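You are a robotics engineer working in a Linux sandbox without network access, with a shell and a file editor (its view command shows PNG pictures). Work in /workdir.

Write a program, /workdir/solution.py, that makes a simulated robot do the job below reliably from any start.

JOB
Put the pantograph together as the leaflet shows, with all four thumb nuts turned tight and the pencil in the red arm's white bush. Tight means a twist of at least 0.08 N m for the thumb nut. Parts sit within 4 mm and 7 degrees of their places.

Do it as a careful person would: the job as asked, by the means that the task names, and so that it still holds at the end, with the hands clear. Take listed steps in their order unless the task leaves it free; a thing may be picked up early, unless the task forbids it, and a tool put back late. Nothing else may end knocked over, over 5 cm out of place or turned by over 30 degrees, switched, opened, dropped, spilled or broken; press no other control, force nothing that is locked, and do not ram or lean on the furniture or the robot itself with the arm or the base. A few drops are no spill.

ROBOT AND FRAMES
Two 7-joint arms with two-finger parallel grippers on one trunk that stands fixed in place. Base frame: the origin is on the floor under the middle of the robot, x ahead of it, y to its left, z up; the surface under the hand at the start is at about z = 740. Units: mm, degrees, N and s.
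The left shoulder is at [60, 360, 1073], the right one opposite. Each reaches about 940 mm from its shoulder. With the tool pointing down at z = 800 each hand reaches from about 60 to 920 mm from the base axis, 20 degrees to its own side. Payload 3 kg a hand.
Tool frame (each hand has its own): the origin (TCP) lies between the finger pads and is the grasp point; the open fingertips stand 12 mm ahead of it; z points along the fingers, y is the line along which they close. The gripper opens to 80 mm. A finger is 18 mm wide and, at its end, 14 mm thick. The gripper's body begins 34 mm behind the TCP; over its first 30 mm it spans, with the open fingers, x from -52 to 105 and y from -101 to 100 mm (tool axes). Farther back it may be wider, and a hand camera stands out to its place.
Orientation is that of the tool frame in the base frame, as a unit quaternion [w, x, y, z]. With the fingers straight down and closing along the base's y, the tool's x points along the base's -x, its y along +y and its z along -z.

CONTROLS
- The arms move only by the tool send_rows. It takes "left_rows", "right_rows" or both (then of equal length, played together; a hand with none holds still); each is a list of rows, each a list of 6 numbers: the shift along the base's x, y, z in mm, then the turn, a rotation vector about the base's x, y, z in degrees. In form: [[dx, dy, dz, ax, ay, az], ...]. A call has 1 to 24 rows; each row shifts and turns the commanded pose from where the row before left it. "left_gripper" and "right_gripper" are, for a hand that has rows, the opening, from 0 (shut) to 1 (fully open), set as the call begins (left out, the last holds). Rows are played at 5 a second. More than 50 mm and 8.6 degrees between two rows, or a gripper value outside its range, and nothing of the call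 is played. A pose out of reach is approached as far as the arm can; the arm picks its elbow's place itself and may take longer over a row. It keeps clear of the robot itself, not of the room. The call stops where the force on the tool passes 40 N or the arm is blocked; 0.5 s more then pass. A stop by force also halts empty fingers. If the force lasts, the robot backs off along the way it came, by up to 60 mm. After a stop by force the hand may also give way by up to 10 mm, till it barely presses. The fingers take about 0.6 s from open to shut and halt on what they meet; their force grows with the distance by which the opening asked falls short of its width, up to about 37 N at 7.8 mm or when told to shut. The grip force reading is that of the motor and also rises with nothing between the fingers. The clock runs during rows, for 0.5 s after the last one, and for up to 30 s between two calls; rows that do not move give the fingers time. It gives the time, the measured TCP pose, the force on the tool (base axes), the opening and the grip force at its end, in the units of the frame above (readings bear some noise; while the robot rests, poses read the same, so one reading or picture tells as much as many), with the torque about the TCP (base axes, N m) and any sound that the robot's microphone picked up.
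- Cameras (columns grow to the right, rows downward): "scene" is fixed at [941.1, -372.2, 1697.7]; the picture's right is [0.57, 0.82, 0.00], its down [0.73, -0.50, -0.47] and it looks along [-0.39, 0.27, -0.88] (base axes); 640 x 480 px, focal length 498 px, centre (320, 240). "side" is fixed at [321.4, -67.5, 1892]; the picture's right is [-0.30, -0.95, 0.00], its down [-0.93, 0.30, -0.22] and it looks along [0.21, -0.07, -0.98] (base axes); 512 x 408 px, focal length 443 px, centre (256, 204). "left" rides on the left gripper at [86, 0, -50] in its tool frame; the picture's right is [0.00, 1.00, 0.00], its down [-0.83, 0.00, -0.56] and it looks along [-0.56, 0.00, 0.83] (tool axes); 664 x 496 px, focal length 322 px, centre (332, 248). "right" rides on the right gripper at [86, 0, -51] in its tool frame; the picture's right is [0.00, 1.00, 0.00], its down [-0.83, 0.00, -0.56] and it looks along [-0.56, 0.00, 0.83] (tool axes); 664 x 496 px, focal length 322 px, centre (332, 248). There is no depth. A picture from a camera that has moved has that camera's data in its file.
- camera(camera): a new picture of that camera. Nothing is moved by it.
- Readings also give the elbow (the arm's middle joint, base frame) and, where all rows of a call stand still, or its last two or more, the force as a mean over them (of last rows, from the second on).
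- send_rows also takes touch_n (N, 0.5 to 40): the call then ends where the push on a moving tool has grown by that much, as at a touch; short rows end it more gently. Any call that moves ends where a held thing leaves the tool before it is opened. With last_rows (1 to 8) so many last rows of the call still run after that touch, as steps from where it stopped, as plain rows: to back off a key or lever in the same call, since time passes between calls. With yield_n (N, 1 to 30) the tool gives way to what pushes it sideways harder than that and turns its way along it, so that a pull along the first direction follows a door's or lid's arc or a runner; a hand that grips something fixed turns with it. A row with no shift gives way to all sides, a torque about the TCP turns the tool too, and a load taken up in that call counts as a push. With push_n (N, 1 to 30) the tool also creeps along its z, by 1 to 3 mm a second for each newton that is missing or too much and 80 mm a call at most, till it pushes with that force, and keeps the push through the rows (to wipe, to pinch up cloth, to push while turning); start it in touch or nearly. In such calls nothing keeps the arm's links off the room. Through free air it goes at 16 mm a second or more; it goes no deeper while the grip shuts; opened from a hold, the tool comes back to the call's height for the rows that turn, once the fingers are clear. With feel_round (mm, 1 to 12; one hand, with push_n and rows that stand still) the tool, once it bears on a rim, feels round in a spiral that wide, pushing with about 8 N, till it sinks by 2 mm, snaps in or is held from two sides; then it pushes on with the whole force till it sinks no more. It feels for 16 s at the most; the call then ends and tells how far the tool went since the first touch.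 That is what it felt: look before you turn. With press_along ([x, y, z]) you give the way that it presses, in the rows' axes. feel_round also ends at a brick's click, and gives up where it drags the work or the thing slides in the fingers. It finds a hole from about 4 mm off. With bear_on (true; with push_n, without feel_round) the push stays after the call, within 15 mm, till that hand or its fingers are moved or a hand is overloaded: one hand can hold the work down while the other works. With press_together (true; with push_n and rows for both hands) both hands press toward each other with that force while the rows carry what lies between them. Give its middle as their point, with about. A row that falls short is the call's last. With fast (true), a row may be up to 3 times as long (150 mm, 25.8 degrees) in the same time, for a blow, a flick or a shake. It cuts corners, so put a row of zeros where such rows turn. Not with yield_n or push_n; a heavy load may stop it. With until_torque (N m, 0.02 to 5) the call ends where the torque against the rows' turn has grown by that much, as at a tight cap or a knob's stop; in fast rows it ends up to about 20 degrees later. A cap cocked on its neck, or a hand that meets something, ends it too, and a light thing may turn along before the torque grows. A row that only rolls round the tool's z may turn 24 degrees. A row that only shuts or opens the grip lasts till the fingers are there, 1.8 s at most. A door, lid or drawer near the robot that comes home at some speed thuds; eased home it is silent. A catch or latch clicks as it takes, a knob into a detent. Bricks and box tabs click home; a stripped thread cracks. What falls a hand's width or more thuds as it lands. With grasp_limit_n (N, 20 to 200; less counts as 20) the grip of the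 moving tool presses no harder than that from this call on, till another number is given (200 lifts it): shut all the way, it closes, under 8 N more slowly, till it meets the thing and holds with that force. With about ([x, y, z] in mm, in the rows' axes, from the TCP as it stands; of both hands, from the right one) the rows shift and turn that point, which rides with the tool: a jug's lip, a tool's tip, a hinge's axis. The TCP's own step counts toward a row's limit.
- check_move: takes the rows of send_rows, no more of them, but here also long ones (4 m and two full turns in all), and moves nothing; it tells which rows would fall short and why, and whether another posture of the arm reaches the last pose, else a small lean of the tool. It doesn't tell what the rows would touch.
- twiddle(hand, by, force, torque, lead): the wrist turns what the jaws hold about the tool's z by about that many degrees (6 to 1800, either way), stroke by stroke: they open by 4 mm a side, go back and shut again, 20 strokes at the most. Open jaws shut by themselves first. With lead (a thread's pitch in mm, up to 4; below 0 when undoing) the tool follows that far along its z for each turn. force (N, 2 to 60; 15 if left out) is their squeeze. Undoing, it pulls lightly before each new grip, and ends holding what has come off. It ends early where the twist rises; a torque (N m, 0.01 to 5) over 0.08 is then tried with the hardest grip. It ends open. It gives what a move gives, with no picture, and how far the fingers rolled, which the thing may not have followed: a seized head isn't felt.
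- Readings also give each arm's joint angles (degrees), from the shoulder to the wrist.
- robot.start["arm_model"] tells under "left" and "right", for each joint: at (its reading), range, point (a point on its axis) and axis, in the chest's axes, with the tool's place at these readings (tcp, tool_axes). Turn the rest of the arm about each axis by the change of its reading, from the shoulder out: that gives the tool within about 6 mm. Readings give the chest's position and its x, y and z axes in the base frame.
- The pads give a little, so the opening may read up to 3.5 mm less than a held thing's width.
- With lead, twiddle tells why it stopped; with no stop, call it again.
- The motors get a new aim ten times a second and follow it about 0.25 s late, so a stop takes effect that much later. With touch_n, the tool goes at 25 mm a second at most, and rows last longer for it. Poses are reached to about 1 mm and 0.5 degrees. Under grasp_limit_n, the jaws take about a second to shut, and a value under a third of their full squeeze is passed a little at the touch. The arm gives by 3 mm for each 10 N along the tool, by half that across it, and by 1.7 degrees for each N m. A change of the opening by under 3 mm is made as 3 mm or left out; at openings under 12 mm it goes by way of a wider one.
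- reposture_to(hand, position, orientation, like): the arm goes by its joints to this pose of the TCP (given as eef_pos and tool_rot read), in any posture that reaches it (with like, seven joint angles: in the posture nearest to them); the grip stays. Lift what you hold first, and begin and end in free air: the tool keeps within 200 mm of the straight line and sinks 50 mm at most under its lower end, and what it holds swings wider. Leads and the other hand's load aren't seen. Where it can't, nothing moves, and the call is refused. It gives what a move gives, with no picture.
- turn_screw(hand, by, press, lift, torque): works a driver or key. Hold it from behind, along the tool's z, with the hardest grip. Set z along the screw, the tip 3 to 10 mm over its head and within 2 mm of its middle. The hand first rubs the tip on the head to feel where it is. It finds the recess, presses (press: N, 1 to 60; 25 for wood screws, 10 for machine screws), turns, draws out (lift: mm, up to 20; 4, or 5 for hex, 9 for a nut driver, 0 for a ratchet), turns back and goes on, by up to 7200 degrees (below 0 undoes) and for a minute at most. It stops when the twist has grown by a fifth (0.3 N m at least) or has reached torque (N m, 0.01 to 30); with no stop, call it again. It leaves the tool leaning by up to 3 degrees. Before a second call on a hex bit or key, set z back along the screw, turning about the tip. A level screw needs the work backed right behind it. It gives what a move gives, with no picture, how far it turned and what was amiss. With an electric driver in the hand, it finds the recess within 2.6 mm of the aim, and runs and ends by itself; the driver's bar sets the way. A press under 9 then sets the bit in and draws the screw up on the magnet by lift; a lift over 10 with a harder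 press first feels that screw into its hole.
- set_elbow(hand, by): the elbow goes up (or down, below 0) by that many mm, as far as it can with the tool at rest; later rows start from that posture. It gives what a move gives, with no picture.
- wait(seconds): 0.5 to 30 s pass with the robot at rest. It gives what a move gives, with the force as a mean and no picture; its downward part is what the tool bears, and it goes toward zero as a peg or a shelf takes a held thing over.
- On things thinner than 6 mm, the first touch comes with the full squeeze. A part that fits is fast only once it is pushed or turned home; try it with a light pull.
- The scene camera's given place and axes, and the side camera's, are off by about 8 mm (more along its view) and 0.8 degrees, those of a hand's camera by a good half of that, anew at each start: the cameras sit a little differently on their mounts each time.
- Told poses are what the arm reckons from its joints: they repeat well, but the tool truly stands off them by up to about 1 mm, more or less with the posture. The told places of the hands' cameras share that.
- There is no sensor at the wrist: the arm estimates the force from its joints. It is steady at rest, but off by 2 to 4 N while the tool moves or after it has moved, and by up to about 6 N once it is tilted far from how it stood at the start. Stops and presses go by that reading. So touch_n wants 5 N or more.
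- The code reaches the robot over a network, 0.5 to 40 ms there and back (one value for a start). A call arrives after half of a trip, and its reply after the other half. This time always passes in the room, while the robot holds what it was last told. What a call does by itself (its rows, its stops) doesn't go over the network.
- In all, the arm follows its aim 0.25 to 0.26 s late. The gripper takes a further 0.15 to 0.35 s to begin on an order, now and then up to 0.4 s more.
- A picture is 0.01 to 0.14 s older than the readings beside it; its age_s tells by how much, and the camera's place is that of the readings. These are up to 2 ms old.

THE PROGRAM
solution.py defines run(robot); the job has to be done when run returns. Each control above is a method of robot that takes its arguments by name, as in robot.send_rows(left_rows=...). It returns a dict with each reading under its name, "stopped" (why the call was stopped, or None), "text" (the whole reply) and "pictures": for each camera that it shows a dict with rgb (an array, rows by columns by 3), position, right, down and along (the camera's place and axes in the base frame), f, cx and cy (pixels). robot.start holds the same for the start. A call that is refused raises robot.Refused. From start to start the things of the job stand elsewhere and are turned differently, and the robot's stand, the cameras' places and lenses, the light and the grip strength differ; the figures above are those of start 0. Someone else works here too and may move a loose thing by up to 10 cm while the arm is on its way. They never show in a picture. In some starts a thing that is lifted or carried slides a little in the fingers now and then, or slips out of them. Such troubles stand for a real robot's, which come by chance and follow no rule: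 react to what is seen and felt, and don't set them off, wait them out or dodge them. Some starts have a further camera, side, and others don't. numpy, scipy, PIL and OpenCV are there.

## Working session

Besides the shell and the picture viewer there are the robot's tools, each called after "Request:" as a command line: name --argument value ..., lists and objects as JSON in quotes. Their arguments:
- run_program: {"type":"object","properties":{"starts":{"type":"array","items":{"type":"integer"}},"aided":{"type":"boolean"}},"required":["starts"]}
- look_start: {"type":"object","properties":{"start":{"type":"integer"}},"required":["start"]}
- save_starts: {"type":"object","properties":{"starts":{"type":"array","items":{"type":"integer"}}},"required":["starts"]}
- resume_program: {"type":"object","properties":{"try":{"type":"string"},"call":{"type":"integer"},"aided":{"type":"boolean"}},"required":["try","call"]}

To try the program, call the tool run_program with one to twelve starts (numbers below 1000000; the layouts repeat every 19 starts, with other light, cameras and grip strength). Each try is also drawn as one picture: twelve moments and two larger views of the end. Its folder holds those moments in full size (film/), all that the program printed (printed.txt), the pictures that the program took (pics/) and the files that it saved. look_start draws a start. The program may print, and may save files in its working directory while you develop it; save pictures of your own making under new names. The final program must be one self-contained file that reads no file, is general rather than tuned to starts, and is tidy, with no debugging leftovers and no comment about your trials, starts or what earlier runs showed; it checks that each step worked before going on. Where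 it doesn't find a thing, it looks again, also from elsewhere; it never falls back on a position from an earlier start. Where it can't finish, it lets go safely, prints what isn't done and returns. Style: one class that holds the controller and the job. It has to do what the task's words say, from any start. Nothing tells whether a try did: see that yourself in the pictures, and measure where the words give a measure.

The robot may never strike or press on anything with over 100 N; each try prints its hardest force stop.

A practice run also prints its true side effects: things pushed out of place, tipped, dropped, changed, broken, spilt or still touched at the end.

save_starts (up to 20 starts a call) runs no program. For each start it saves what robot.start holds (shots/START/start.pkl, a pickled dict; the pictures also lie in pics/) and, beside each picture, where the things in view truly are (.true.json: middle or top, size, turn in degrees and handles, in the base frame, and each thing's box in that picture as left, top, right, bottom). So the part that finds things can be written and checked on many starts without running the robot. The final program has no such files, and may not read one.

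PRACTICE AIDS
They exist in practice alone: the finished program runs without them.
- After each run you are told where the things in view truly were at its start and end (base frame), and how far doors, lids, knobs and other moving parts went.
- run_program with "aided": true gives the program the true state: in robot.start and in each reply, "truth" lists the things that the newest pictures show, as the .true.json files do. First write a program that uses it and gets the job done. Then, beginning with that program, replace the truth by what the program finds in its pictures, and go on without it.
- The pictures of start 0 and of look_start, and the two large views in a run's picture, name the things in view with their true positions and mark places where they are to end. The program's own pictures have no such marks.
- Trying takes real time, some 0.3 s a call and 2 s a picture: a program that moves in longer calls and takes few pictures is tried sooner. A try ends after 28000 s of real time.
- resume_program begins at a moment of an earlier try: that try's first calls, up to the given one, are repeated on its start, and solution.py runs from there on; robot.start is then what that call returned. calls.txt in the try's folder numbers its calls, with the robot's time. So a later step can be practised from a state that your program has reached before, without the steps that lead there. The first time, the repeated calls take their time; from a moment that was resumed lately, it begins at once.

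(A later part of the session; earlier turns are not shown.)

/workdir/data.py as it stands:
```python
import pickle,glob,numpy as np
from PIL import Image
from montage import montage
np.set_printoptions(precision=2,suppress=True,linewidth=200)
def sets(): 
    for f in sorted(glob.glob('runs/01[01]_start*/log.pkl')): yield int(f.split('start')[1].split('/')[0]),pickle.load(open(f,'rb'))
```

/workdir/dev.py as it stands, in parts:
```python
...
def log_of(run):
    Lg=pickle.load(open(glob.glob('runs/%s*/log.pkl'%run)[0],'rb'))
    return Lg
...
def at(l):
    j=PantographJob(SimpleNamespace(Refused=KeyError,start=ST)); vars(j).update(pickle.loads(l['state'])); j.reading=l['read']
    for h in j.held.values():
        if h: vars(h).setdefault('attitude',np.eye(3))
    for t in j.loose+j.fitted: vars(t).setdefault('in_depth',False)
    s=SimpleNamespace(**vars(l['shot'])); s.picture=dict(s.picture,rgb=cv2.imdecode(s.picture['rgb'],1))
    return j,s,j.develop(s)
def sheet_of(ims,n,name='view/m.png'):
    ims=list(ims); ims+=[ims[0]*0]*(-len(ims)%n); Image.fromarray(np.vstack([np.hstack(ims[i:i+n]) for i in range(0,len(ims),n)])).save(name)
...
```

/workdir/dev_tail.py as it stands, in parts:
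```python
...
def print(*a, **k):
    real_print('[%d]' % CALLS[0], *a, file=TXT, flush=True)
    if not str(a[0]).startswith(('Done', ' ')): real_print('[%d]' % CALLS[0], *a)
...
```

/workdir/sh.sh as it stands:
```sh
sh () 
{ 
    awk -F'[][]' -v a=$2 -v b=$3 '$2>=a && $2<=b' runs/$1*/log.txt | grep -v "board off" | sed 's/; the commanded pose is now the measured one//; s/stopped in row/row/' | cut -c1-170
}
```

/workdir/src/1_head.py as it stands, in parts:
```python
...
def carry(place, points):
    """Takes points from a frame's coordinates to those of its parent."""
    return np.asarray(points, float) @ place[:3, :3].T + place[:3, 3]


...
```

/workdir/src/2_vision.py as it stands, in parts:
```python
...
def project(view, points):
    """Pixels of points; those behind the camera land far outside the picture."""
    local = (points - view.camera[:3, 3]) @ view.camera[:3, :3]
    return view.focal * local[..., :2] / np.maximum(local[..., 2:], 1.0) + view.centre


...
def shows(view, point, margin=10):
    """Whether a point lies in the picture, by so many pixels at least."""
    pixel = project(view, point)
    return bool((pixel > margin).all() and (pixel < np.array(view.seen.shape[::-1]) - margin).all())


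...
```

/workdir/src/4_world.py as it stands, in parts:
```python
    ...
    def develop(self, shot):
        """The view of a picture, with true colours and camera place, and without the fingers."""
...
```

```bash
cd /workdir; sed -n 1,270p src/5_job.py
```

```text
    # ------------------------------------------------------------------ planning

    @staticmethod
    def holds(thing):
        """The ways to hold a thing: the TCP in its frame, the tool's yaws, the width, what it is good for, a cost."""
        def hold(spot, yaws, width, use, cost=0.0):
            return SimpleNamespace(spot=spot, yaws=yaws, width=width, use=use, cost=cost)

        yaw = heading(thing.place[:3, 0])
        if thing.kind in ARM_HOLES:
            spots = (0, -25, 25, -50, 50) if thing.kind == "short arm" else (0, -25, 25, -55, 55, -90, 90)
            if is_on_edge(thing.kind, thing.place):
                y = (ARM_HALF + 4) * np.sign(thing.place[2, 1])
                return [hold((x, y, ARM_THICKNESS / 2), (yaw, yaw + 180), ARM_THICKNESS, "move", abs(x) / 8)
                        for x in spots]
            depths = [(0, 7.5, 0)] + [(x, z, cost + abs(x) / 8) for x in spots for z, cost in ((13.3, 4), (14.8, 12))]
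            return [hold((x, 0, z), [yaw + flip], 2 * ARM_HALF, "fit" if abs(x) < spots[-1] else "move", cost)
                    for (x, z, cost), flip in product(depths, (0, 180))]
        if thing.kind == "nut" and is_upright(thing.place):
            return [hold((0, 0, 15), AROUND, 2 * NUT_RADIUS, "fit"),
                    hold((0, 0, 20), AROUND, 2 * NUT_RADIUS, "move", 2)]
        if thing.kind == "nut" and is_upright(thing.place @ UPSIDE_DOWN):
            return [hold((0, 0, -0.5), AROUND, 2 * NUT_RADIUS, "upend")]
        if thing.kind == "nut":
            yaw = heading(thing.place[:3, 2])
            return [hold((4, 0, NUT_HEIGHT / 2), (yaw, yaw + 180), 2 * NUT_RADIUS, "move")]
        if thing.kind == "pencil" and is_upright(thing.place):
            return [hold((0, 0, HANDOVER["pencil"].handle), AROUND, 2 * PENCIL_RADIUS, "fit")]
        if is_upright(thing.place):
            faces = yaw + np.arange(0, 360, 90)
            return [hold((0, 0, 24), faces, 2 * BLOCK_HALF, "fit"), hold((0, 0, 28), faces, 2 * BLOCK_HALF, "fit", 2),
                    hold((0, 0, 36), AROUND, 2 * PIN_RADIUS, "move")]
        yaw, body = heading(thing.place[:3, 2]), LYING[thing.kind]
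        return ([hold((5.7, 0, body.thick), [yaw], 2 * BLOCK_HALF, "upend"),
                 hold((5.7, 0, body.thick), [yaw + 180], 2 * BLOCK_HALF, "move")]
                + [hold((5.7, 0, z), [yaw + flip], body.width, "move", 2) for z, flip in product(body.thin, (0, 180))]
                + [hold((5.7, y, body.length / 2), [yaw + side], body.length, "move", 4 + abs(y) / 2)
                   for y, side in product((0, -4.5, 4.5), (90, -90))])

    def awkwardness(self, hand, pose, opening, obstacles):
        """The cost of working at a pose; infinite where that can't be done."""
        strain = max(self.strain(hand, pose), self.strain(hand, shifted(pose, HOVER * UP)))
        room = self.clearance(hand, pose, opening, obstacles) if strain <= 1 else 0
        return np.inf if room < 0.6 else 4 * strain ** 2 + 6 / min(room, 12)

    def choose_stroke(self, hand, pose, obstacles):
        """The cost and the angle of the best clockwise stroke of the fingers round a nut."""
        costs = [self.awkwardness(hand, pose - pose_at(np.zeros(3), angle), 2 * NUT_RADIUS + 13, obstacles)
                 for angle in range(0, 91, 15)]
        return min((max(costs[:count + 1]) + 6 - count, 15 * count) for count in range(2, 7))

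    def choose_seat(self, hand, held, goal, obstacles, near=None):
        """The cost and the frame of the goal's seat that suits a grip best."""
        choices = []
        for seat in goal.seats:
            pose = shifted(self.pose_for(hand, seat @ inv(held.grip)), goal.drop * UP)
            cost = (self.choose_stroke(hand, pose, obstacles)[0] if goal.kind == "nut"
                    else self.awkwardness(hand, pose, held.width + 10, obstacles))
            choices.append((cost + (0 if near is None else abs(pose[5] - near[5]) / 90), seat))
        return min(choices, key=lambda choice: choice[0], default=(np.inf, None))

    def staging(self, kind, attitude, obstacles):
        """The goal of setting a thing down on the blank paper, to take it up again better."""
        lowest, yaws = lowest_of(kind, frame(axes=attitude)), AROUND
        if kind in LYING and not is_upright(attitude):
            yaws = np.arange(-75, 76, 15) - heading(attitude[:, 2])
        turned = [frame(axes=turn_z(yaw) @ attitude) for yaw in yaws]
        for spot in STAGING:
            middle = carry(self.board, (*spot, 0.5))
            near = [body for body in obstacles if norm(body.half) < 150 and distance_to(body, middle[None])[0] < 150]
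            seats = [frame(np.r_[(middle - middle_of(kind, seat))[:2], middle[2] - lowest]) @ seat for seat in turned]
            seats = [seat for seat in seats
                     if all(distance_to(body, carry(seat, LOAD_POINTS[kind])).min() > 18 for body in near)]
            if seats:
                break
        return SimpleNamespace(kind=None, seats=seats, drop=0.0, middle=middle)

    def plan_hold(self, hand, thing, hold, lean, obstacles, limit):
        """The cheapest yaw and opening for a hold, or None if that costs more than a limit."""
        (roll, pitch), best = np.radians(np.abs(lean)), None
        use = "move" if any(lean) or slant(thing) > 10 else hold.use
        pads = carry(thing.place, hold.spot) + (9.5 * np.sin(pitch) + 4 * np.cos(pitch) - FINGERTIP) * UP
        for gap, yaw in product((5.5, 2.5), hold.yaws):
            dip = (hold.width / 2 + gap + 11) * np.sin(roll)
            tool = frame(pads + dip * UP, turn_z(yaw) @ turn([*lean, 0]) @ DOWN) @ frame((4 - FINGERTIP) * UP)
            pose, opening = self.pose_for(hand, tool), hold.width + 2 * gap
            cost = hold.cost + abs(lean[1]) / 10 + 3 * dip + 6 / gap + self.reluctance(hand, pose)
            if cost < limit:
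                cost += self.awkwardness(hand, pose, opening, obstacles)
            if cost < limit:
                limit, best = cost, SimpleNamespace(
                    thing=thing, hand=hand, pose=pose, grip=inv(tool) @ thing.place, width=hold.width,
                    opening=opening, use=use, cost=cost)
        return best

    def reluctance(self, hand, pose):
        """The cost of going to a pose: higher for a change of mind, and where a grip has failed before."""
        failures = sum(ramp(norm(pose - plan.pose), 40, 10) for plan in self.failed if plan.hand == hand)
        way = min(self.miss(hand, shifted(pose, HOVER * UP)) / 40, 1.5)
        return way * max(1, self.looks - 1) ** 2 + abs(pose[5]) / 300 + 8 * failures

    def is_covered(self, thing):
        """Whether a thing reaches under a fitted arm, so that lifting it might take that along."""
        points = np.vstack([carry(thing.place, LOAD_POINTS[thing.kind]) + height * UP for height in (10, 16, 22)])
        return any(distance_to(solids(other.kind, other.place)[0], points).min() < 1
                   for other in self.fitted if other.kind in ARM_HOLES)

    def plan_grasp(self, thing, goal, obstacles, limit):
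        """The cheapest way under a limit to take a thing up, straight for its goal or by way of the paper."""
        staging = self.staging(thing.kind, thing.place[:3, :3], obstacles)
        is_staged = norm((staging.middle - middle_of(thing.kind, thing.place))[:2]) < 25
        detour, risk, best = 32 if is_staged else 12, 50 * self.is_covered(thing), None
        for lean, hand, hold in product(LEANS, SIDE, self.holds(thing)):
            extra = risk + detour * (any(lean) or hold.use == "move")
            plan = self.plan_hold(hand, thing, hold, lean, obstacles, limit - extra)
            if plan is None:
                continue
            onward = {"upend": 0, "move": np.inf}.get(plan.use)
            if plan.use == "fit":
                onward = self.choose_seat(hand, plan, goal, obstacles)[0]
            if onward > detour:
                plan.use, onward = "move", detour + self.choose_seat(hand, plan, staging, obstacles)[0]
            plan.cost += risk + onward
            if plan.cost < limit:
                limit, best = plan.cost, plan
        return best

    def plan_drag(self, thing, goal, obstacles, limit):
        """The cheapest way under a limit to slide a flat or lying thing to where it can be gripped."""
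        crest = max(solids(thing.kind, thing.place), key=lambda body: body.corners[:, 2].max())
        top = np.r_[crest.centre[:2], crest.corners[:, 2].max() + FINGERTIP]
        along = heading(thing.place[:3, 2 if thing.kind in LYING else 0])
        points, best = carry(thing.place, LOAD_POINTS[thing.kind]) + 2 * UP, None
        for way, angle in product((25, 45, 70), range(0, 360, 180 if thing.kind == "pencil" else 60)):
            shift = way * turn_z(along + angle)[:, 0]
            swept = np.vstack([points + share * shift for share in (0.3, 0.6, 1)])
            is_blocked = any(distance_to(body, swept).min() < -1 for body in obstacles)
            if is_blocked or self.level_at(top + shift) != self.level_at(top):
                continue
            onward = self.plan_grasp(altered(thing, place=frame(shift) @ thing.place), goal, obstacles, limit - 15)
            for hand, side, lean in product(SIDE, (90, -90, 0, 180) if onward else (), (0, -10, 10)):
                pose = self.pose_for(hand, frame(top, turn_z(along + side) @ turn([0, lean, 0]) @ DOWN))
                cost = 15 + onward.cost + way / 30 + abs(lean) / 3 + self.reluctance(hand, pose)
                cost += max(self.awkwardness(hand, end, 0, obstacles) for end in (pose, shifted(pose, shift)))
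                if cost < limit:
                    limit, best = cost, SimpleNamespace(thing=thing, hand=hand, pose=pose, shift=shift, opening=30,
                                                        use="drag", cost=cost)
        return best

    def plan_fetch(self, goal):
        """The cheapest way to get one of the loose things that a goal needs, or None."""
        things, best = [thing for thing in self.loose if thing.kind == goal.kind
                        and not any(sits_in(thing, later) for later in self.goals[1:])], None
        on_board = [thing for thing in things if self.level_at(middle_of(thing.kind, thing.place)) > self.board[2, 3]]
        for group in (on_board, things):
            for thing in group:
                obstacles = self.obstacles(thing)
                best = self.plan_grasp(thing, goal, obstacles, best.cost if best else 150) or best
                is_low = thing.kind not in LYING or not is_upright(thing.place)
                if is_low and slant(thing) < 5 and (best is None or best.cost > 40):
                    best = self.plan_drag(thing, goal, obstacles, best.cost if best else 150) or best
            if best:
                break
        return best

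    # ------------------------------------------------------------------ handling

    def approach(self, goal):
        """Brings a hand over a thing that a goal needs, freshly seen from there; gives the plan to take it."""
        fresh, looked = [], None
        for self.looks in range(8):
            self.search(goal.kind)
            plan = self.plan = self.plan_fetch(goal)
            if plan is None:
                for thing in [thing for thing in self.loose if thing.kind == goal.kind]:
                    self.forget(thing)
                raise RuntimeError(f"no {goal.kind} can be gripped")
            hover = shifted(plan.pose, HOVER * UP)
            if looked == plan.hand and any(thing is plan.thing for thing in fresh) and self.miss(plan.hand, hover) < 20:
                return plan
            self.travel(plan.hand, hover, plan.opening)
            fresh, looked = self.inspect(plan.hand, plan.thing), plan.hand
        raise RuntimeError(f"no {goal.kind} was seen clearly")

    def descend(self, plan, opening):
        """Brings the fingers down to a plan's pose, gently for the last part."""
        hand, thing = plan.hand, plan.thing
        top = max(body.corners[:, 2].max() for body in solids(thing.kind, thing.place))
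        above = shifted(plan.pose, (top + FINGERTIP + 10 - plan.pose[2]) * UP)
        self.move(hand, above, step=15, opening=opening)
        require(self.settle(hand, above), f"the {hand} hand does not reach the {thing.kind}")
        left = self.lower(hand, plan.pose, 2.5)
        is_deep_enough = thing.kind in ARM_HOLES and top - (plan.pose[2] + left - FINGERTIP) > 5
        require(left < 3 or is_deep_enough, f"the fingers met something beside the {thing.kind}")
        self.settle(hand, shifted(plan.pose, (left + 0.7 if left > 1.5 else 0) * UP), within=1.2)

    def drag(self, plan):
        """Slides a thing along under the shut fingertips."""
        self.descend(plan, 0)
        self.move(plan.hand, shifted(self.pose(plan.hand), plan.shift), step=4, push_n=6)
        plan.thing.place = frame(plan.shift) @ plan.thing.place
        plan.thing.in_depth = False
        if plan.thing.kind in ARM_HOLES:
            self.forget(plan.thing)
        self.rise(plan.hand, HOVER)

    def grasp(self, plan):
        """Takes a thing up and lifts it."""
        self.descend(plan, plan.opening)
        self.close_on(plan.hand, plan.thing.kind, plan.thing.place, plan.width)
        self.loose = without(self.loose, plan.thing)
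        self.rise(plan.hand, HOVER)

    def close_on(self, hand, kind, place, width):
        self.set_fingers(hand, 0)
        require(max(2.0, width - 4) < self.opening(hand) < width + 2, f"the fingers did not close on the {kind}")
        tool = frame_of(self.pose(hand))
        grip = inv(tool) @ place
        squared = Rotation.align_vectors([[0, 1, 0]], [self.flat_side(kind, grip, width)])[0].as_matrix()
        grip = frame(axes=squared) @ grip
        grip[1, 3] -= middle_of(kind, grip)[1]
        self.held[hand] = SimpleNamespace(kind=kind, grip=grip, width=width, attitude=place[:3, :3])

    @staticmethod
    def flat_side(kind, grip, width):
        """The direction in a held thing that the pads turn onto their closing line."""
        along = grip[:3, 2]
        if width > 40:
            return along * np.sign(along[1])
        if kind in ("nut", "pencil") or width == 2 * PIN_RADIUS:
            return unit([0, 1, 0] - along * along[1])
        side = grip[:3, np.abs(grip[1, :3]).argmax()]
        return side * np.sign(side[1])

    def release(self, hand):
        held, self.held[hand] = self.held[hand], None
        self.set_fingers(hand, held.width + 9)

    def upend(self, giver):
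        """Hands a thing that did not stand upright to the other hand, which holds it so; gives that hand."""
        taker, held = OTHER[giver], self.held[giver]
        way = HANDOVER[held.kind]
        spot = [max(430.0, self.board[0, 3] - 70), 0, self.table + way.height]
        meeting = {hand: pose_at(spot, -yaw * SIDE[hand], (-way.lean * SIDE[hand], 0))
                   for hand, yaw in zip((giver, taker), way.yaws)}
        self.park(taker)
        self.go(giver, meeting[giver])
        self.go(taker, shifted(meeting[taker], -130 * axes_of(meeting[taker])[:, 2]), max(26, way.width + 14))
        self.measure_grip(giver, self.photograph(giver))
        place = frame_of(self.pose(giver)) @ held.grip
        axes = axes_of(meeting[taker])
        require(place[:3, 2] @ axes[:, 2] < -0.94, f"the {held.kind} has turned in the fingers")
        axes = Rotation.align_vectors([-place[:3, 2]], [axes[:, 2]])[0].as_matrix() @ axes
        pose = self.pose_for(taker, frame(carry(place, way.handle * UP), axes))
        before = shifted(pose, -25 * axes[:, 2])
        self.move(taker, before, step=20)
        self.settle(taker, before)
        self.move(taker, pose, step=2.5, touch_n=6)
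        require(self.miss(taker, pose) < 4, f"the {taker} hand did not get round the {held.kind}")
        self.close_on(taker, held.kind, place, way.width)
        self.held[giver], self.held[taker].attitude = None, np.eye(3)
        self.set_fingers(giver, held.width + 16)
        pose = self.pose(giver)
        self.move(giver, shifted(pose, -45 * axes_of(pose)[:, 2]), shifted(pose, -130 * axes_of(pose)[:, 2]), step=20)
        self.park(giver)
        return taker

    def bring_over(self, hand, goal):
        """Holds a thing just over its seat, lined up by a picture; gives the tool's pose in the seat."""
```

```bash
cd /workdir; sed -n 271,520p src/5_job.py
```

```text
        held = self.held[hand]
        for _ in range(4):
            cost, seat = self.choose_seat(hand, held, goal, self.obstacles(), self.pose(hand))
            require(cost < np.inf, f"the {held.kind} can't be put in its place from this grip")
            hover = shifted(self.pose_for(hand, seat @ inv(held.grip)), (goal.entry + 14) * UP)
            self.go(hand, hover)
            view = self.photograph(hand)
            self.measure_grip(hand, view)
            pose = self.pose_for(hand, self.sight_board(hand, view) @ inv(self.board) @ seat @ inv(held.grip))
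            if self.miss(hand, shifted(pose, (goal.entry + 14) * UP)) < 7:
                return pose
        raise RuntimeError(f"the {held.kind} does not stay put in the fingers")

    def insert(self, hand, goal):
        """Lowers the held thing into its seat; if it bears on a rim, tries beside that and then feels round."""
        held = self.held[hand]

        def is_seated():
            height = (frame_of(self.pose(hand)) @ held.grip - goal.seats[0])[2, 3]
            return height < goal.drop + min(goal.entry / 2 + 0.5, 4)

        for spiral in (4, 5, 6):
            pose = self.bring_over(hand, goal)
            bottom = shifted(pose, (goal.drop or -2.5) * UP)
            for aside in np.outer(SIDESTEPS, axes_of(pose)[:, 0]):
                above = shifted(pose, aside + (goal.entry + 3) * UP)
                self.move(hand, above, step=6)
                self.settle(hand, above, within=0.4)
                self.lower(hand, shifted(bottom, aside), 1.3)
                if is_seated():
                    return
            self.send(hand, np.zeros((3, 6)), push_n=8, feel_round=spiral)
            self.lower(hand, np.r_[self.pose(hand)[:2], bottom[2], pose[3:]], 1.3)
            if held.kind != "stud":
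                self.measure_grip(hand, self.photograph(hand))
            if is_seated():
                return
            self.rise(hand, pose[2] + goal.entry + 14 - self.pose(hand)[2])
        self.missed = goal.seats[0][:3, 3]
        raise RuntimeError(f"the {held.kind} did not go into its place")

    def set_down(self, hand):
        """Puts the held thing on the blank paper; a nut or an arm that is on edge is tipped toward its face."""
        held, obstacles = self.held[hand], self.obstacles()
        attitude, level = held.attitude, righting(held.kind, held.attitude)
        if held.kind not in LYING and abs(attitude[2, 2]) < 0.7:
            level = Rotation.align_vectors([UP], [attitude[:, 2]])[0].as_rotvec(degrees=True)
        for most, drop in product((48, 36, 26, 0), (0, 4, 10)):
            staging = self.staging(held.kind, turn(unit(level) * min(norm(level), most)) @ attitude, obstacles)
            cost, seat = self.choose_seat(hand, held, altered(staging, drop=drop), obstacles, self.pose(hand))
            if cost < np.inf:
                break
        require(cost < np.inf, f"the {held.kind} can't be set down")
        pose = self.pose_for(hand, seat @ inv(held.grip))
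        self.go(hand, shifted(pose, 25 * UP))
        self.lower(hand, shifted(pose, (drop or -2) * UP), 1.5)
        self.release(hand)
        if is_on_edge(held.kind, attitude):
            topple = -14 * unit(seat[:3, 2] * (1, 1, 0))
            self.move(hand, shifted(self.pose(hand), topple + 4 * UP), step=3, touch_n=6)
        self.loose.append(thing_at(held.kind, seat))
        self.rise(hand, HOVER)

    def tighten(self, hand, seat):
        """Runs a nut that rests on its stud down the thread, stroke by stroke, until it is tight."""
        obstacles, choices = self.obstacles(), []
        for yaw in AROUND:
            pose = self.pose_for(hand, frame(carry(seat, (NUT_HEIGHT + 2) * UP), turn_z(yaw) @ DOWN))
            cost, stroke = self.choose_stroke(hand, pose, obstacles)
            choices.append((cost + self.miss(hand, pose) / 180, stroke, pose))
        cost, stroke, pose = min(choices, key=lambda choice: choice[0])
        require(cost < np.inf, "there is no room to turn the nut")
        self.go(hand, shifted(pose, 30 * UP), 2 * NUT_RADIUS + 13)
        self.settle(hand, shifted(pose, 30 * UP))
        require(self.lower(hand, pose, 2.5) < 3, "the fingers met something beside the nut")
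        turned = stops = 0
        while stops < 2:
            self.settle(hand, pose, within=1.2)
            self.reading = self.robot.twiddle(hand=hand, by=stroke, lead=THREAD_PITCH, torque=TIGHT)
            stop = self.reading["stopped"] or ""
            turned += max(self.reading["fingers rolled"], 10)
            stops = stops + 1 if "torque" in stop else 0
            require(self.opening(hand) > 2 * NUT_RADIUS and "force" not in stop, "the fingers lost the nut")
            require(turned < 360 * (THREAD_LENGTH / THREAD_PITCH + 3), "the nut does not get tight")
        self.rise(hand, HOVER)

    def check_place(self, hand, kind, seat, play=0.0):
        """Checks by pictures that a thing sits in a seat, or up to some play higher; gives the seat as seen."""
        shape = [(None, top_of(kind))] if SHAPES[kind][0][0] == "pale" else SHAPES[kind]
        for yaw in (None, -40, 40):
            if yaw:
                self.go(hand, self.viewpoint(hand, seat[:3, 3], 170, 10, yaw))
            view = self.photograph(hand)
            sighted = self.sight_board(hand, view) @ inv(self.board) @ seat
            for height, reaches in product(np.arange(play, -1, -3), ((3, 2), (6, 3, 2))):
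                expected = frame(height * UP) @ sighted
                place = refine([view], shape, expected, (0.4, 0.4, 3, 1, 1, 0.5), reaches=reaches)
                score = score_of(view, kind, place) if kind == "nut" else match_score(view, shape, place)
                if score > SEATED_SCORE[kind] and norm((place - expected)[:3, 3]) < 4:
                    return sighted
        raise RuntimeError(f"the {kind} is not seen in its place")

    def is_in_place(self, kind, seat):
        """Goes to look whether a thing sits in a seat."""
        hand = nearer_hand(seat[:3, 3])
        with suppress(*self.troubles):
            self.travel(hand, self.viewpoint(hand, seat[:3, 3], 190, 10), FULL_OPENING)
            self.check_place(hand, kind, seat)
            return True
        return False

    # ------------------------------------------------------------------ the job

    def steps(self):
        """The leaflet's steps: what is put where."""
        def goal(kind, name, at, level, yaws, entry, drop=0.0):
            seats = [self.board @ frame((*at, level), turn_z(yaw)) for yaw in yaws]
            return SimpleNamespace(kind=kind, name=name, seats=seats, entry=entry, drop=drop)

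        def arm(kind, name, first, last, layer):
            level, yaw = block_top + layer * ARM_THICKNESS, heading(np.subtract(last, first))
            return goal(kind, name, np.add(first, last) / 2, level, [yaw] if kind == "red arm" else [yaw, yaw + 180],
                        pin_top - level, 0.0 if kind == "short arm" else 6.0)

        block_top, pin_top = BLOCK_HEIGHT - POCKET_DEPTH, STUD_HEIGHT - POCKET_DEPTH
        arms_top = block_top + 2 * ARM_THICKNESS
        order = ("far", "left", "right", "near")
        return ([goal("stud", f"the stud in the {name} pocket", POCKETS[name], -POCKET_DEPTH, range(0, 360, 90),
                      POCKET_DEPTH) for name in order]
                + [arm("plain arm", "the long plain arm", PIVOT, POCKETS["far"], 0),
                   arm("short arm", "the lower short arm", POCKETS["near"], POCKETS["right"], 0),
                   arm("red arm", "the red arm", POCKETS["far"], BUSH, 1),
                   arm("short arm", "the upper short arm", POCKETS["near"], POCKETS["left"], 1)]
                + [goal("nut", f"the thumb nut on the {name} stud", POCKETS[name], arms_top + THREAD_LENGTH, AROUND,
                        pin_top - arms_top - THREAD_LENGTH) for name in order]
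                + [goal("pencil", "the pencil in the bush", BUSH, arms_top - COLLAR[0], AROUND, COLLAR[0])])

    def fetch(self, goal):
        """Gives the hand that holds a thing ready for its goal, or that is over one which has fallen into place."""
        for _ in range(8):
            plan = self.approach(goal)
            if sits_in(plan.thing, goal):
                self.forget(plan.thing)
                return plan.hand
            self.took_fallen |= plan.thing.in_depth
            if plan.use == "drag":
                self.drag(plan)
                continue
            self.grasp(plan)
            hand = self.upend(plan.hand) if plan.use == "upend" else plan.hand
            if plan.use == "fit" or (plan.use == "upend" and goal.kind == "pencil"):
                return hand
            self.set_down(hand)
        raise RuntimeError(f"the {goal.kind} could not be gripped so as to fit it")

    def fit(self, goal):
        """Fetches a thing, fits it and checks it; gives its frame."""
        seat = goal.seats[0]
        was_lost_there = self.missed is not None and norm((self.missed - seat[:3, 3])[:2]) < 60
        if was_lost_there and goal.kind not in ("stud", "nut") and self.is_in_place(goal.kind, seat):
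            return seat
        hand = self.fetch(goal)
        if self.held[hand]:
            self.insert(hand, goal)
            self.release(hand)
            self.rise(hand, HOVER)
        self.missed = seat[:3, 3]
        if goal.kind == "nut":
            seat = frame(-THREAD_LENGTH * UP) @ seat
            self.tighten(hand, self.check_place(hand, "nut", seat, THREAD_LENGTH))
        self.check_place(hand, goal.kind, seat)
        return seat

    def review(self):
        """Puts any arm that is no longer on its studs back among the goals."""
        for arm in self.fitted[-2::-1]:
            if arm.kind in ARM_HOLES and not self.is_in_place(arm.kind, arm.place):
                print(f"{arm.goal.name}: it has come off its studs")
                self.fitted, self.missed = without(self.fitted, arm), arm.place[:3, 3]
                self.goals.insert(0, arm.goal)

    def recover(self):
        """Frees both hands: what they still hold is set down, and they rise clear."""
        for hand in SIDE:
            if not self.held[hand] and self.opening(hand) < 10:
                self.set_fingers(hand, 14)
            if self.pose(hand)[2] < self.table + 90:
                self.rise(hand, self.table + 100 - self.pose(hand)[2])
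        for hand in SIDE:
            if self.held[hand]:
                self.park(OTHER[hand])
                self.set_down(hand)

    def complete(self, goal):
        """Works at a goal until it is reached or the patience is used up; tells which."""
        self.patience, self.took_fallen = 8, False
        while self.patience > 0 and self.reading["time_s"] - self.robot.start["time_s"] < TIME_LIMIT:
            self.patience -= 1
            try:
                self.recover()
                self.fitted.append(altered(thing_at(goal.kind, self.fit(goal)), goal=goal))
                self.missed, self.failed = None, []
                return True
            except self.troubles as trouble:
                print(f"{goal.name}: {trouble}")
                if self.plan:
                    self.failed.append(self.plan)
                    self.forget(self.plan.thing)
                    self.plan = None
        return False

    def finish(self):
        """Leaves both hands empty and out of the way."""
        with suppress(*self.troubles):
            self.recover()
        for hand in SIDE:
            with suppress(*self.troubles):
                if self.held[hand]:
                    self.lower(hand, np.r_[self.pose(hand)[:2], self.table, self.pose(hand)[3:]], 3)
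                    self.release(hand)
                    self.rise(hand, HOVER)
                self.park(hand)

    def run(self):
        try:
            self.survey()
            self.goals = self.steps()
        except self.troubles as trouble:
            print("Nothing is done:", trouble)
        while self.goals and self.complete(self.goals[0]):
            goal = self.goals.pop(0)
            print("Done:", goal.name)
            if self.took_fallen and goal.kind in ARM_HOLES:
                self.review()
        self.finish()
        for goal in self.goals:
            print("Not done:", goal.name)


def run(robot):
    PantographJob(robot).run()
```

```bash
cd /workdir; cat inj2.py; cat dev_tail.py | head -80; cat runs/025_start147/printed.txt | tail -30
```

```text
RNG = np.random.default_rng()
P = {'stud': 0.12, 'short arm': 0.5, 'plain arm': 0.6, 'red arm': 0.6, 'nut': 0.2, 'pencil': 0.4}
DONE = set(); go0 = PantographJob.go; rise0 = PantographJob.rise; LATER = set()
def drop(s, hand):
    h = s.held[hand]; print('DROP', h.kind, s.pose(hand)); s.set_fingers(hand, h.width + 8); s.set_fingers(hand, 0)
def rise(s, hand, height):
    h = s.held[hand]; key = len(s.fitted)
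    if h and key not in DONE:
        DONE.add(key)
        if RNG.random() < P[h.kind]:
            if RNG.random() < 0.5 or h.kind == 'pencil':
                rise0(s, hand, RNG.uniform(0.3, 1) * height); drop(s, hand)
            LATER.add(key)
    rise0(s, hand, height)
def go(s, hand, goal, opening=None):
    if s.held[hand] and len(s.fitted) in LATER and s.miss(hand, goal) > 60:
        LATER.clear()
        way = [s.pose(hand)] + s.route(hand, goal); L = np.r_[0, np.cumsum([norm((b - a)[:3]) for a, b in zip(way, way[1:])])]
        u = min(RNG.uniform(20, 160), 0.9 * L[-1]); k = np.searchsorted(L, u)
        s.move(hand, *way[1:k], way[k - 1] + (way[k] - way[k - 1]) * (u - L[k - 1]) / (L[k] - L[k - 1]))
        drop(s, hand)
    go0(s, hand, goal, opening)
PantographJob.go = go; PantographJob.rise = rise
TIME_LIMIT = 1300
search0 = PantographJob.look_for
def look_for(s, *a):
    require(s.reading['time_s'] < 1500, 'out of practice time'); return search0(s, *a)
PantographJob.look_for = look_for


# ---- development wrapper
import pickle, time, traceback
np.set_printoptions(precision=1, suppress=True, linewidth=250)
LOG = []
def f6(m): return np.r_[m[:3, 3], Rotation.from_matrix(m[:3, :3]).as_rotvec(degrees=True)]
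def wrapm(name, before=None, after=None):
    orig = getattr(PantographJob, name)
    def f(self, *a, **k):
        t = before(self, *a, **k) if before else None
        r = orig(self, *a, **k)
        if after: after(self, r, t, *a, **k)
        return r
    setattr(PantographJob, name, f)
TXT = open('log.txt', 'w'); real_print = print
def print(*a, **k):
    real_print('[%d]' % CALLS[0], *a, file=TXT, flush=True)
    if not str(a[0]).startswith(('Done', ' ')): real_print('[%d]' % CALLS[0], *a)
def say(self, *a): print('  %.0fs' % self.reading['time_s'], *a)
def state(self): return {k: v for k, v in vars(self).items() if k not in ('robot', 'reading', 'troubles')}
def keep(self, r, t, hand):
    LOG.append(dict(call=CALLS[0], shot=SimpleNamespace(**{**vars(r), 'picture': {k: (cv2.imencode('.png', v)[1] if k == 'rgb' else v) for k, v in r.picture.items()}}),
                    state=pickle.dumps(state(self)), truth=TRUTH[0], why=[f.name for f in traceback.extract_stack()[-9:] if f.name != 'f'],
                    read={k: v for k, v in self.reading.items() if k not in ('pictures', 'text', 'truth')}))
wrapm('shoot', after=keep)
wrapm('survey', after=lambda s, r, t: say(s, 'board', f6(s.board), 'offset', s.offset['left'], 'loose', len(s.loose)))
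wrapm('descend', before=lambda s, p, o: say(s, 'grasp', p.thing.kind, p.hand, p.pose, p.use, 'w', getattr(p, 'width', None) or p.shift, p.opening, 'cost %.1f score %.2f' % (p.cost, getattr(p.thing, 'score', 0)), 'J3 %.0f' % s.reading[p.hand + '_joint angles'][2]))
wrapm('close_on', after=lambda s, r, t, hand, *a: say(s, 'closed', s.opening(hand), s.reading[hand + '_grip_force']))
wrapm('set_down', before=lambda s, hand: say(s, 'set down', hand))
wrapm('look_for', after=lambda s, r, t, k, spot, a: say(s, 'LOOK', k, spot, a, r))
wrapm('fallen', after=lambda s, r, t, k, v: [say(s, 'FALLEN', k, f6(x.place), 'slant %.0f score %.2f' % (slant(x), x.score)) for x in r])
def mg(s, r, t, hand, view):
    h = s.held[hand]; say(s, 'grip change', f6(h.grip @ inv(t)), 'score %.2f' % match_score(view, SHAPES[h.kind], view.tool @ h.grip), 'open', s.opening(hand))
wrapm('measure_grip', before=lambda s, hand, v: s.held[hand].grip.copy(), after=mg)
wrapm('sight_board', after=lambda s, r, t, *a: say(s, 'board off', f6(inv(s.board) @ r)))
wrapm('lower', after=lambda s, r, t, hand, goal, step: say(s, 'lowered, left %.1f' % r, (s.pose(hand) - goal)[[0, 1, 3, 4, 5]], 'F', s.reading[hand + '_ft_force'], (s.reading['stopped'] or '')[-0:][:24]))
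def snd(s, r, t, hand, rows, opening=None, **k):
    if 'feel_round' in k: say(s, 'FEEL', r)
    elif r and 'touch_n' not in k: say(s, 'STOP', r)
wrapm('send', after=snd)
def iip(s, r, t, hand, kind, seat, play=0):
    v = s.develop(LAST[0]); p = max((refine([v], SHAPES[kind], frame(z * UP) @ r, (0.4, 0.4, 3, 1, 1, 0.5), reaches=(3, 2)) for z in np.arange(play, -1, -3)), key=lambda p: match_score(v, SHAPES[kind], p))
    say(s, 'in place', f6(inv(r) @ p), '%.2f' % match_score(v, SHAPES[kind], p))
LAST = [None]; wrapm('shoot', after=lambda s, r, t, h: LAST.__setitem__(0, r)); wrapm('check_place', after=iip)
wrapm('upend', before=lambda s, h: say(s, 'UPEND', s.held[h].kind, h))
CALLS = [0]; TRUTH = [None]
class Counted:
    def __init__(s, r): s.r = r
    def __getattr__(s, n):
        a = getattr(s.r, n)
        if n in ('start', 'Refused'): return a
        def f(**k):
            CALLS[0] += 1; r = a(**k)
            if n == 'twiddle': TW.append((round(r['fingers rolled']), r['strokes'], (r['stopped'] or '')[:60]))
            if n == 'camera': TRUTH[0] = r.get('truth')
            if n == 'reposture_to': print('REPOSTURE', r[k['hand'] + '_joint angles'], r['stopped'])
            if n == 'set_elbow': print('   set_elbow', r[k['hand'] + '_joint angles'])
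            for key in r:
                if 'sound' in key or 'heard' in key: print('   SOUND', CALLS[0], r[key])
            return r
        return f
TW = []
def tw(s, r, t, *a): say(s, 'twiddles', len(TW), sum(x[0] for x in TW), [x[0] for x in TW[-3:]], {x[2][-25:] for x in TW}, 'open', s.opening(a[0])); TW.clear()
wrapm('tighten', after=tw)
TIME_LIMIT = 1300 if FAST else 3200
if FAST:
    PantographJob.tighten = lambda s, hand, seat: None
    iip0 = PantographJob.check_place
    PantographJob.check_place = lambda s, hand, kind, seat, play=0: seat if play else iip0(s, hand, kind, seat, THREAD_LENGTH * (kind == 'nut'))
def run(robot):
    job = PantographJob(Counted(robot)); t = time.time()
    try: job.run()
    except Exception: print(traceback.format_exc()[-900:])
    pickle.dump(LOG, open('log.pkl', 'wb')); print('pictures', len(LOG), 'calls', CALLS[0], 'real %.0f' % (time.time() - t))
[73] DROP stud [ 672.8 -300.4  833.2   -0.1   -0.1   31.4]
[75] the stud in the right pocket: the stud slipped out of the fingers
[108] DROP stud [ 634.5 -236.5  858.5   -0.2    0.2   90.4]
[110] the stud in the near pocket: the stud slipped out of the fingers
[115] the stud in the near pocket: no stud can be gripped
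[119] the stud in the near pocket: no stud can be gripped
[123] the stud in the near pocket: no stud can be gripped
[127] the stud in the near pocket: no stud can be gripped
[131] the stud in the near pocket: no stud can be gripped
[135] the stud in the near pocket: no stud can be gripped
[139] the stud in the near pocket: no stud can be gripped
[140] Not done: the stud in the near pocket
[140] Not done: the long plain arm
[140] Not done: the lower short arm
[140] Not done: the red arm
[140] Not done: the upper short arm
[140] Not done: the thumb nut on the far stud
[140] Not done: the thumb nut on the left stud
[140] Not done: the thumb nut on the right stud
[140] Not done: the thumb nut on the near stud
[140] Not done: the pencil in the bush
[140] pictures 40 calls 140 real 377
```

```bash
cd /workdir; source sh.sh; sh 025_start147 0 200 | tail -70; cat show.py
```

```text
[28]   46s board [562.4  80.  753.2   0.    0.1   0. ] offset [ 0.1 -1.2 -0.8] loose 13
[30]   66s grasp stud right [ 603.3 -403.2  763.2    0.    -0.   -25.4] fit w 16.0 27.0 cost 7.7 score 0.83 J3 -1
[32]   73s lowered, left -0.7 [-0.   0.2  0.   0.1 -0.2] F [-0.5, 0.1, 0.4] 
[33]   74s closed 15.1 30.8
[36]   80s grip change [-0.   0.3 -0.6  0.2  0.  -0.1] score 0.36 open 15.1
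[42]   88s lowered, left 2.4 [-0.2  0.1 -0.   0.  -0.3] F [-0.3, -1.5, 3.9] 
[45]   91s in place [ 0.1  0.2  0.7 -0.  -0.6  0.1] 0.61
[45] Done: the stud in the far pocket
[47]   95s grasp stud right [ 497.1 -335.4  763.2    0.    -0.    35.6] fit w 16.0 27.0 cost 6.8 score 0.81 J3 13
[52]   105s lowered, left 0.3 [-0.7 -0.6  0.1  0.   0.1] F [1.1, -0.7, 1.0] 
[53]   106s closed 15.1 30.6
[56]   112s grip change [-0.5  0.2 -0.6 -0.1  1.1 -0. ] score 0.42 open 15.1
[62]   120s lowered, left 3.0 [ 0.4  0.2  0.1 -0.  -0.1] F [0.8, 0.2, 2.3] row 13 (right
[65]   123s in place [-0.   0.1  0.8 -0.2 -0.3 -0. ] 0.65
[65] Done: the stud in the left pocket
[67]   128s grasp stud right [ 686.5 -411.9  763.2    0.    -0.    42.4] fit w 16.0 27.0 cost 4.2 score 0.82 J3 12
[69]   134s lowered, left -1.4 [ 0.3  0.6  0.   0.  -0.2] F [0.3, 0.6, 1.2] 
[71]   136s closed 15.1 31.0
[73] DROP stud [ 672.8 -300.4  833.2   -0.1   -0.1   31.4]
[75] the stud in the right pocket: the stud slipped out of the fingers
[80]   149s FALLEN stud [ 673.4 -300.1  753.    -0.     0.   121.2] slant 0 score 0.67
[80]   149s LOOK stud [ 672.8 -300.7  833.2] ((15, -35), (15, 35)) True
[82]   154s grasp stud right [ 796.5 -284.4  763.2    0.    -0.    14. ] fit w 16.0 27.0 cost 4.9 score 0.83 J3 9
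[84]   160s lowered, left -0.9 [ 0.4  0.2  0.1  0.  -0. ] F [0.3, 0.2, 1.4] 
[85]   161s closed 15.1 30.7
[88]   166s grip change [-0.1  0.2 -0.3  0.2  0.1 -0. ] score 0.43 open 15.1
[94]   174s lowered, left 2.9 [ 0.1  0.4 -0.1 -0.1 -0.2] F [-1.4, 0.3, 3.6] row 11 (right
[97]   177s in place [-0.1  0.1  0.9 -0.5 -0.2  0.1] 0.62
[97] Done: the stud in the right pocket
[99]   181s grasp stud right [ 673.2 -300.1  789.     0.    -0.    90. ] move w 5.8 16.8 cost 14.8 score 0.75 J3 23
[105]   190s lowered, left 0.0 [-0.3  0.6 -0.2  0.2  0.4] F [-0.8, -1.0, 2.3] 
[106]   191s closed 5.0 31.4
[107]   192s set down right
[108] DROP stud [ 634.5 -236.5  858.5   -0.2    0.2   90.4]
[110] the stud in the near pocket: the stud slipped out of the fingers
[115]   205s FALLEN stud [ 637.4 -237.2  751.2   46.7  -38.1   83.4] slant 36 score 0.69
[115]   205s LOOK stud [ 634.5 -236.8  858.5] ((15, -35), (15, 35)) True
[115] the stud in the near pocket: no stud can be gripped
[119]   211s FALLEN stud [ 637.7 -236.9  752.2   46.8  -42.6   83. ] slant 33 score 0.70
[119]   211s LOOK stud [ 638.3 -245.7  757.3] ((15, -35), (15, 35)) True
[119] the stud in the near pocket: no stud can be gripped
[123]   218s FALLEN stud [ 637.4 -237.   751.7   47.8  -39.8   83.6] slant 34 score 0.72
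[123]   218s LOOK stud [ 638.2 -245.7  757.9] ((15, -35), (15, 35)) True
[123] the stud in the near pocket: no stud can be gripped
[127]   225s LOOK stud [ 638.4 -245.7  757.6] ((15, -35), (15, 35)) True
[127] the stud in the near pocket: no stud can be gripped
[131]   232s FALLEN stud [ 638.  -237.1  751.7   43.7  -40.9   82.6] slant 36 score 0.72
[131]   232s LOOK stud [ 637.3 -244.8  761. ] ((15, -35), (15, 35)) True
[131] the stud in the near pocket: no stud can be gripped
[135]   239s FALLEN stud [ 637.9 -237.1  751.9   43.8  -40.2   82.9] slant 36 score 0.72
[135]   239s LOOK stud [ 638.3 -245.6  757.8] ((15, -35), (15, 35)) True
[135] the stud in the near pocket: no stud can be gripped
[139]   246s FALLEN stud [ 637.2 -237.1  751.7   49.1  -39.4   83.7] slant 34 score 0.70
[139]   246s LOOK stud [ 638.2 -245.6  758.1] ((15, -35), (15, 35)) True
[139] the stud in the near pocket: no stud can be gripped
[140] Not done: the stud in the near pocket
[140] Not done: the long plain arm
[140] Not done: the lower short arm
[140] Not done: the red arm
[140] Not done: the upper short arm
[140] Not done: the thumb nut on the far stud
[140] Not done: the thumb nut on the left stud
[140] Not done: the thumb nut on the right stud
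[140] Not done: the thumb nut on the near stud
[140] Not done: the pencil in the bush
[140] pictures 40 calls 140 real 377
# usage: show.py run:call[:kind] ... ; draws the loose things of the current goal's kind
from dev import *
ims=[]; C={}
for a in sys.argv[1:]:
    run,call=a.split(':')[:2]
    if run not in C: C={run:log_of(run if '_' in run else '024_start'+run)}
    l=min(C[run],key=lambda l:abs(l['call']-int(call))); j,s,v=at(l)
    im=draw(v,[(shape_of(t.kind,t.place),t.place) for t in j.loose if j.goals and t.kind==j.goals[0].kind],k=1); cv2.putText(im,'%s %d'%(run[-3:],l['call']),(10,30),0,1,(255,255,0),2); ims.append(cv2.resize(im,(465,347),interpolation=cv2.INTER_AREA))
sheet_of(ims,3)
```

```bash
cd /workdir; cat dev.py; python show.py 025_start147:98 025_start147:114 025_start147:115 025_start147:118 025_start147:119 025_start147:139
```

```text
import sys,time
from data import *
from PIL import Image
for f in ('1_head','2_vision'): exec(open('/workdir/src/%s.py'%f).read())
def told(pic): return frame(pic['position'],Rotation.from_matrix(np.transpose([pic['right'],pic['down'],pic['along']])).as_matrix())
def view_of(l,tint=np.ones(3),mount=np.zeros(6)):
    pic=l['pic']; cam=told(pic); tool=cam@inv(frame(CAMERA_PLACE,CAMERA_AXES))
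    v=make_view(pic['rgb']/tint,cam@nudged(np.eye(4),mount),pic['f'],(pic['cx']-.5,pic['cy']-.5),np.ones(pic['rgb'].shape[:2],np.uint8))
    f=FINGER_OUTLINE+[0,l['read'][l['hand']+'_opening']/2,0]
    v=hiding(v,[carry(tool,f),carry(tool,f*[1,-1,1])],3); v.tool=tool; v.told=cam; v.hand=l['hand']; return v
COL=dict(table=(0,110,110),brass=(255,220,0),red=(255,0,0),wood=(130,70,30),pale=(60,120,40),white=(200,200,200),black=(30,30,200),grey=(55,55,55))
def paint(v): return np.clip(sum(v.maps[k][...,None]*np.array(c) for k,c in COL.items())*(.4+.6*v.seen[...,None]),0,255).astype(np.uint8)
def draw(v,items,k=2,im=None):
    if im is None: im=cv2.resize(np.clip(v.rgb*(.5+.5*v.seen[...,None])*1.25,0,255).astype(np.uint8),None,fx=k,fy=k,interpolation=cv2.INTER_CUBIC)
    for it in items:
        for r in outline(v,SHAPES[it[0]] if isinstance(it[0],str) else it[0],it[1]):
            for p in r.pixels:
                if abs(p).max()<3000: cv2.circle(im,tuple(np.round(((p+.5)*k-.5)*16).astype(int).tolist()),8,it[2] if len(it)>2 else (0,255,0),-1,cv2.LINE_AA,4)
    return im
def crop(v,im,P,r,k=2):
    c=((project(v,np.array(P,float))+.5)*k).astype(int); im=np.pad(im,((600,600),(600,600),(0,0))); c=np.clip(c,-200,1500)+600
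    return im[c[1]-r:c[1]+r,c[0]-r:c[0]+r]
def tints(D): return {h:table_tint([l['pic']['rgb'] for l in D['log'] if l['hand']==h and l['tag']=='survey']) for h in SIDE}
exec(''.join(open('/workdir/src/%s.py'%f).read() for f in ('3_motion','4_world','5_job')))
def job_of(s,D):
    C=pickle.load(open('cal.pkl','rb')); t,M,BB=C[s]
    j=PantographJob(SimpleNamespace(Refused=KeyError,start=pickle.load(open('shots/0/start.pkl','rb'))))
    j.tint=t; j.mount={h:nudged(np.eye(4),M[h]) for h in SIDE}; j.board=BB['right']; j.table=j.board[2,3]-14
    for l in D['log']:
        c=told(l['pic']); l['shot']=SimpleNamespace(hand=l['hand'],picture=l['pic'],told=c,tool=c@inv(frame(CAMERA_PLACE,CAMERA_AXES)),opening=l['read'][l['hand']+'_opening'])
    return j
NAME={'joint stud':'stud','thumb nut':'nut','weighted pencil':'pencil','short arm':'short arm','long plain arm':'plain arm','long red arm':'red arm'}
def log_of(run):
    Lg=pickle.load(open(glob.glob('runs/%s*/log.pkl'%run)[0],'rb'))
    return Lg
ST=pickle.load(open('shots/0/start.pkl','rb'))
def at(l):
    j=PantographJob(SimpleNamespace(Refused=KeyError,start=ST)); vars(j).update(pickle.loads(l['state'])); j.reading=l['read']
    for h in j.held.values():
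        if h: vars(h).setdefault('attitude',np.eye(3))
    for t in j.loose+j.fitted: vars(t).setdefault('in_depth',False)
    s=SimpleNamespace(**vars(l['shot'])); s.picture=dict(s.picture,rgb=cv2.imdecode(s.picture['rgb'],1))
    return j,s,j.develop(s)
def sheet_of(ims,n,name='view/m.png'):
    ims=list(ims); ims+=[ims[0]*0]*(-len(ims)%n); Image.fromarray(np.vstack([np.hstack(ims[i:i+n]) for i in range(0,len(ims),n)])).save(name)
def f6(m): return np.r_[m[:3, 3], Rotation.from_matrix(m[:3, :3]).as_rotvec(degrees=True)]
```

View /workdir/view/m.png

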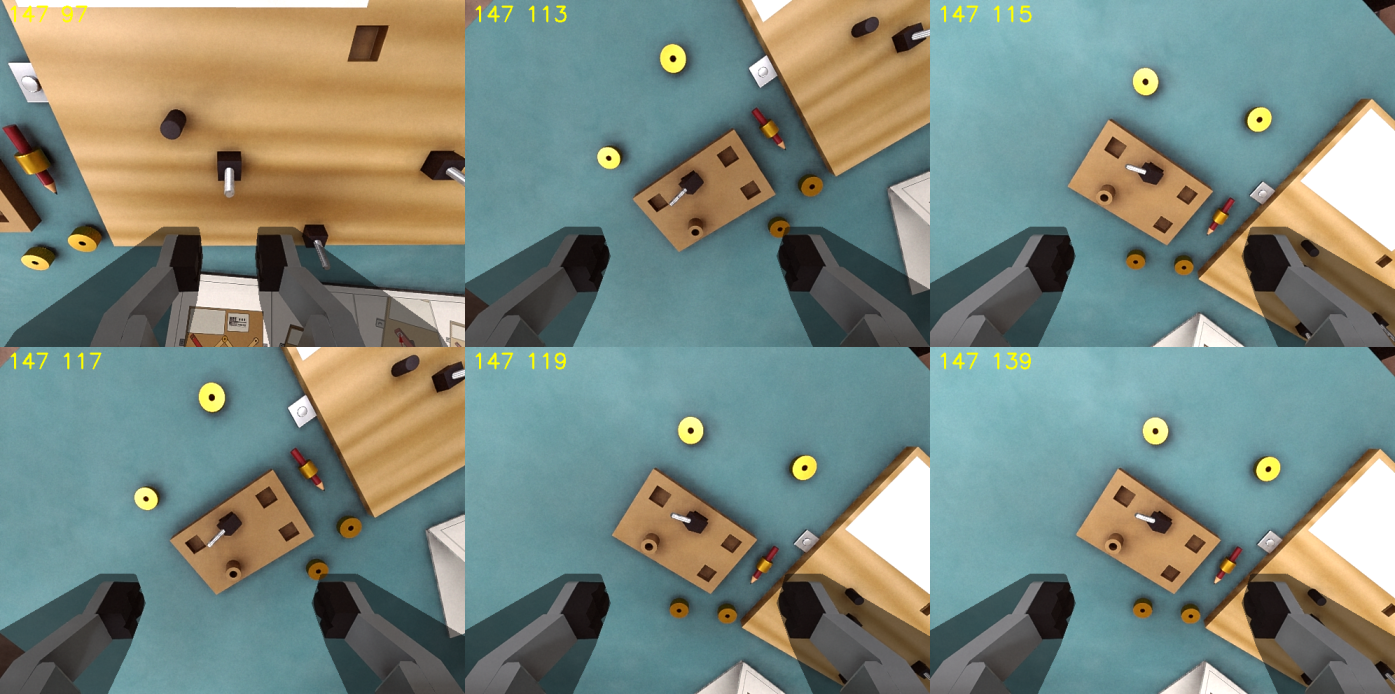

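```bash
cd /workdir; cat > t51.py <<'E'
from dev import *
ims=[]
for st in range(146,158):
    L=log_of('025_start%d'%st)
    j=None
    for l in L[14:20]:
        jj,s,v=at(l)
        if jj.holder is not None: j=jj; break
    best=None
    for l in L[:2]+L[14:40]:
        if l['shot'].hand!='right': continue
        _,s,_=at(l); v=j.develop(s)
        c=j.holder[:3,3]
        if shows(v,c,60):
            d=norm((v.camera[:3,3]-c)[:2])/norm(v.camera[:3,3]-c)+norm(v.camera[:3,3]-c)/1000
            if best is None or d<best[0]: best=(d,v)
    v=best[1]
    X,Y=np.meshgrid(np.arange(-60,60,.5),np.arange(85,-85,-.5))
    P=carry(j.holder,np.c_[X.ravel(),Y.ravel(),np.full(X.size,12.)])
    px=project(v,P).astype(np.float32).reshape(*X.shape,2)
    im=cv2.remap(np.clip(v.rgb*1.2,0,255).astype(np.uint8),px[...,0],px[...,1],cv2.INTER_CUBIC)
    for t in range(-60,60,20): im[:,int((t+60)*2)][::4]=255
    for t in range(-80,81,20): im[int((85-t)*2)][::4]=255
    cam=carry(inv(j.holder),v.camera[:3,3]); print(st,cam.round())
    ims.append(im)
sheet_of(ims,6)
E
python t51.py
```

```text
146 [-42. -17. 392.]
147 [-59.  -5. 258.]
148 [-105.   50.  250.]
149 [ 62. 135. 247.]
150 [ -66. -187.  428.]
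151 [-114. -132.  425.]
152 [-38. -11. 393.]
153 [ -63. -189.  426.]
154 [-140. -164.  391.]
155 [-60. -84. 410.]
156 [-117.   18.  414.]
157 [-114.  -40.  425.]
```

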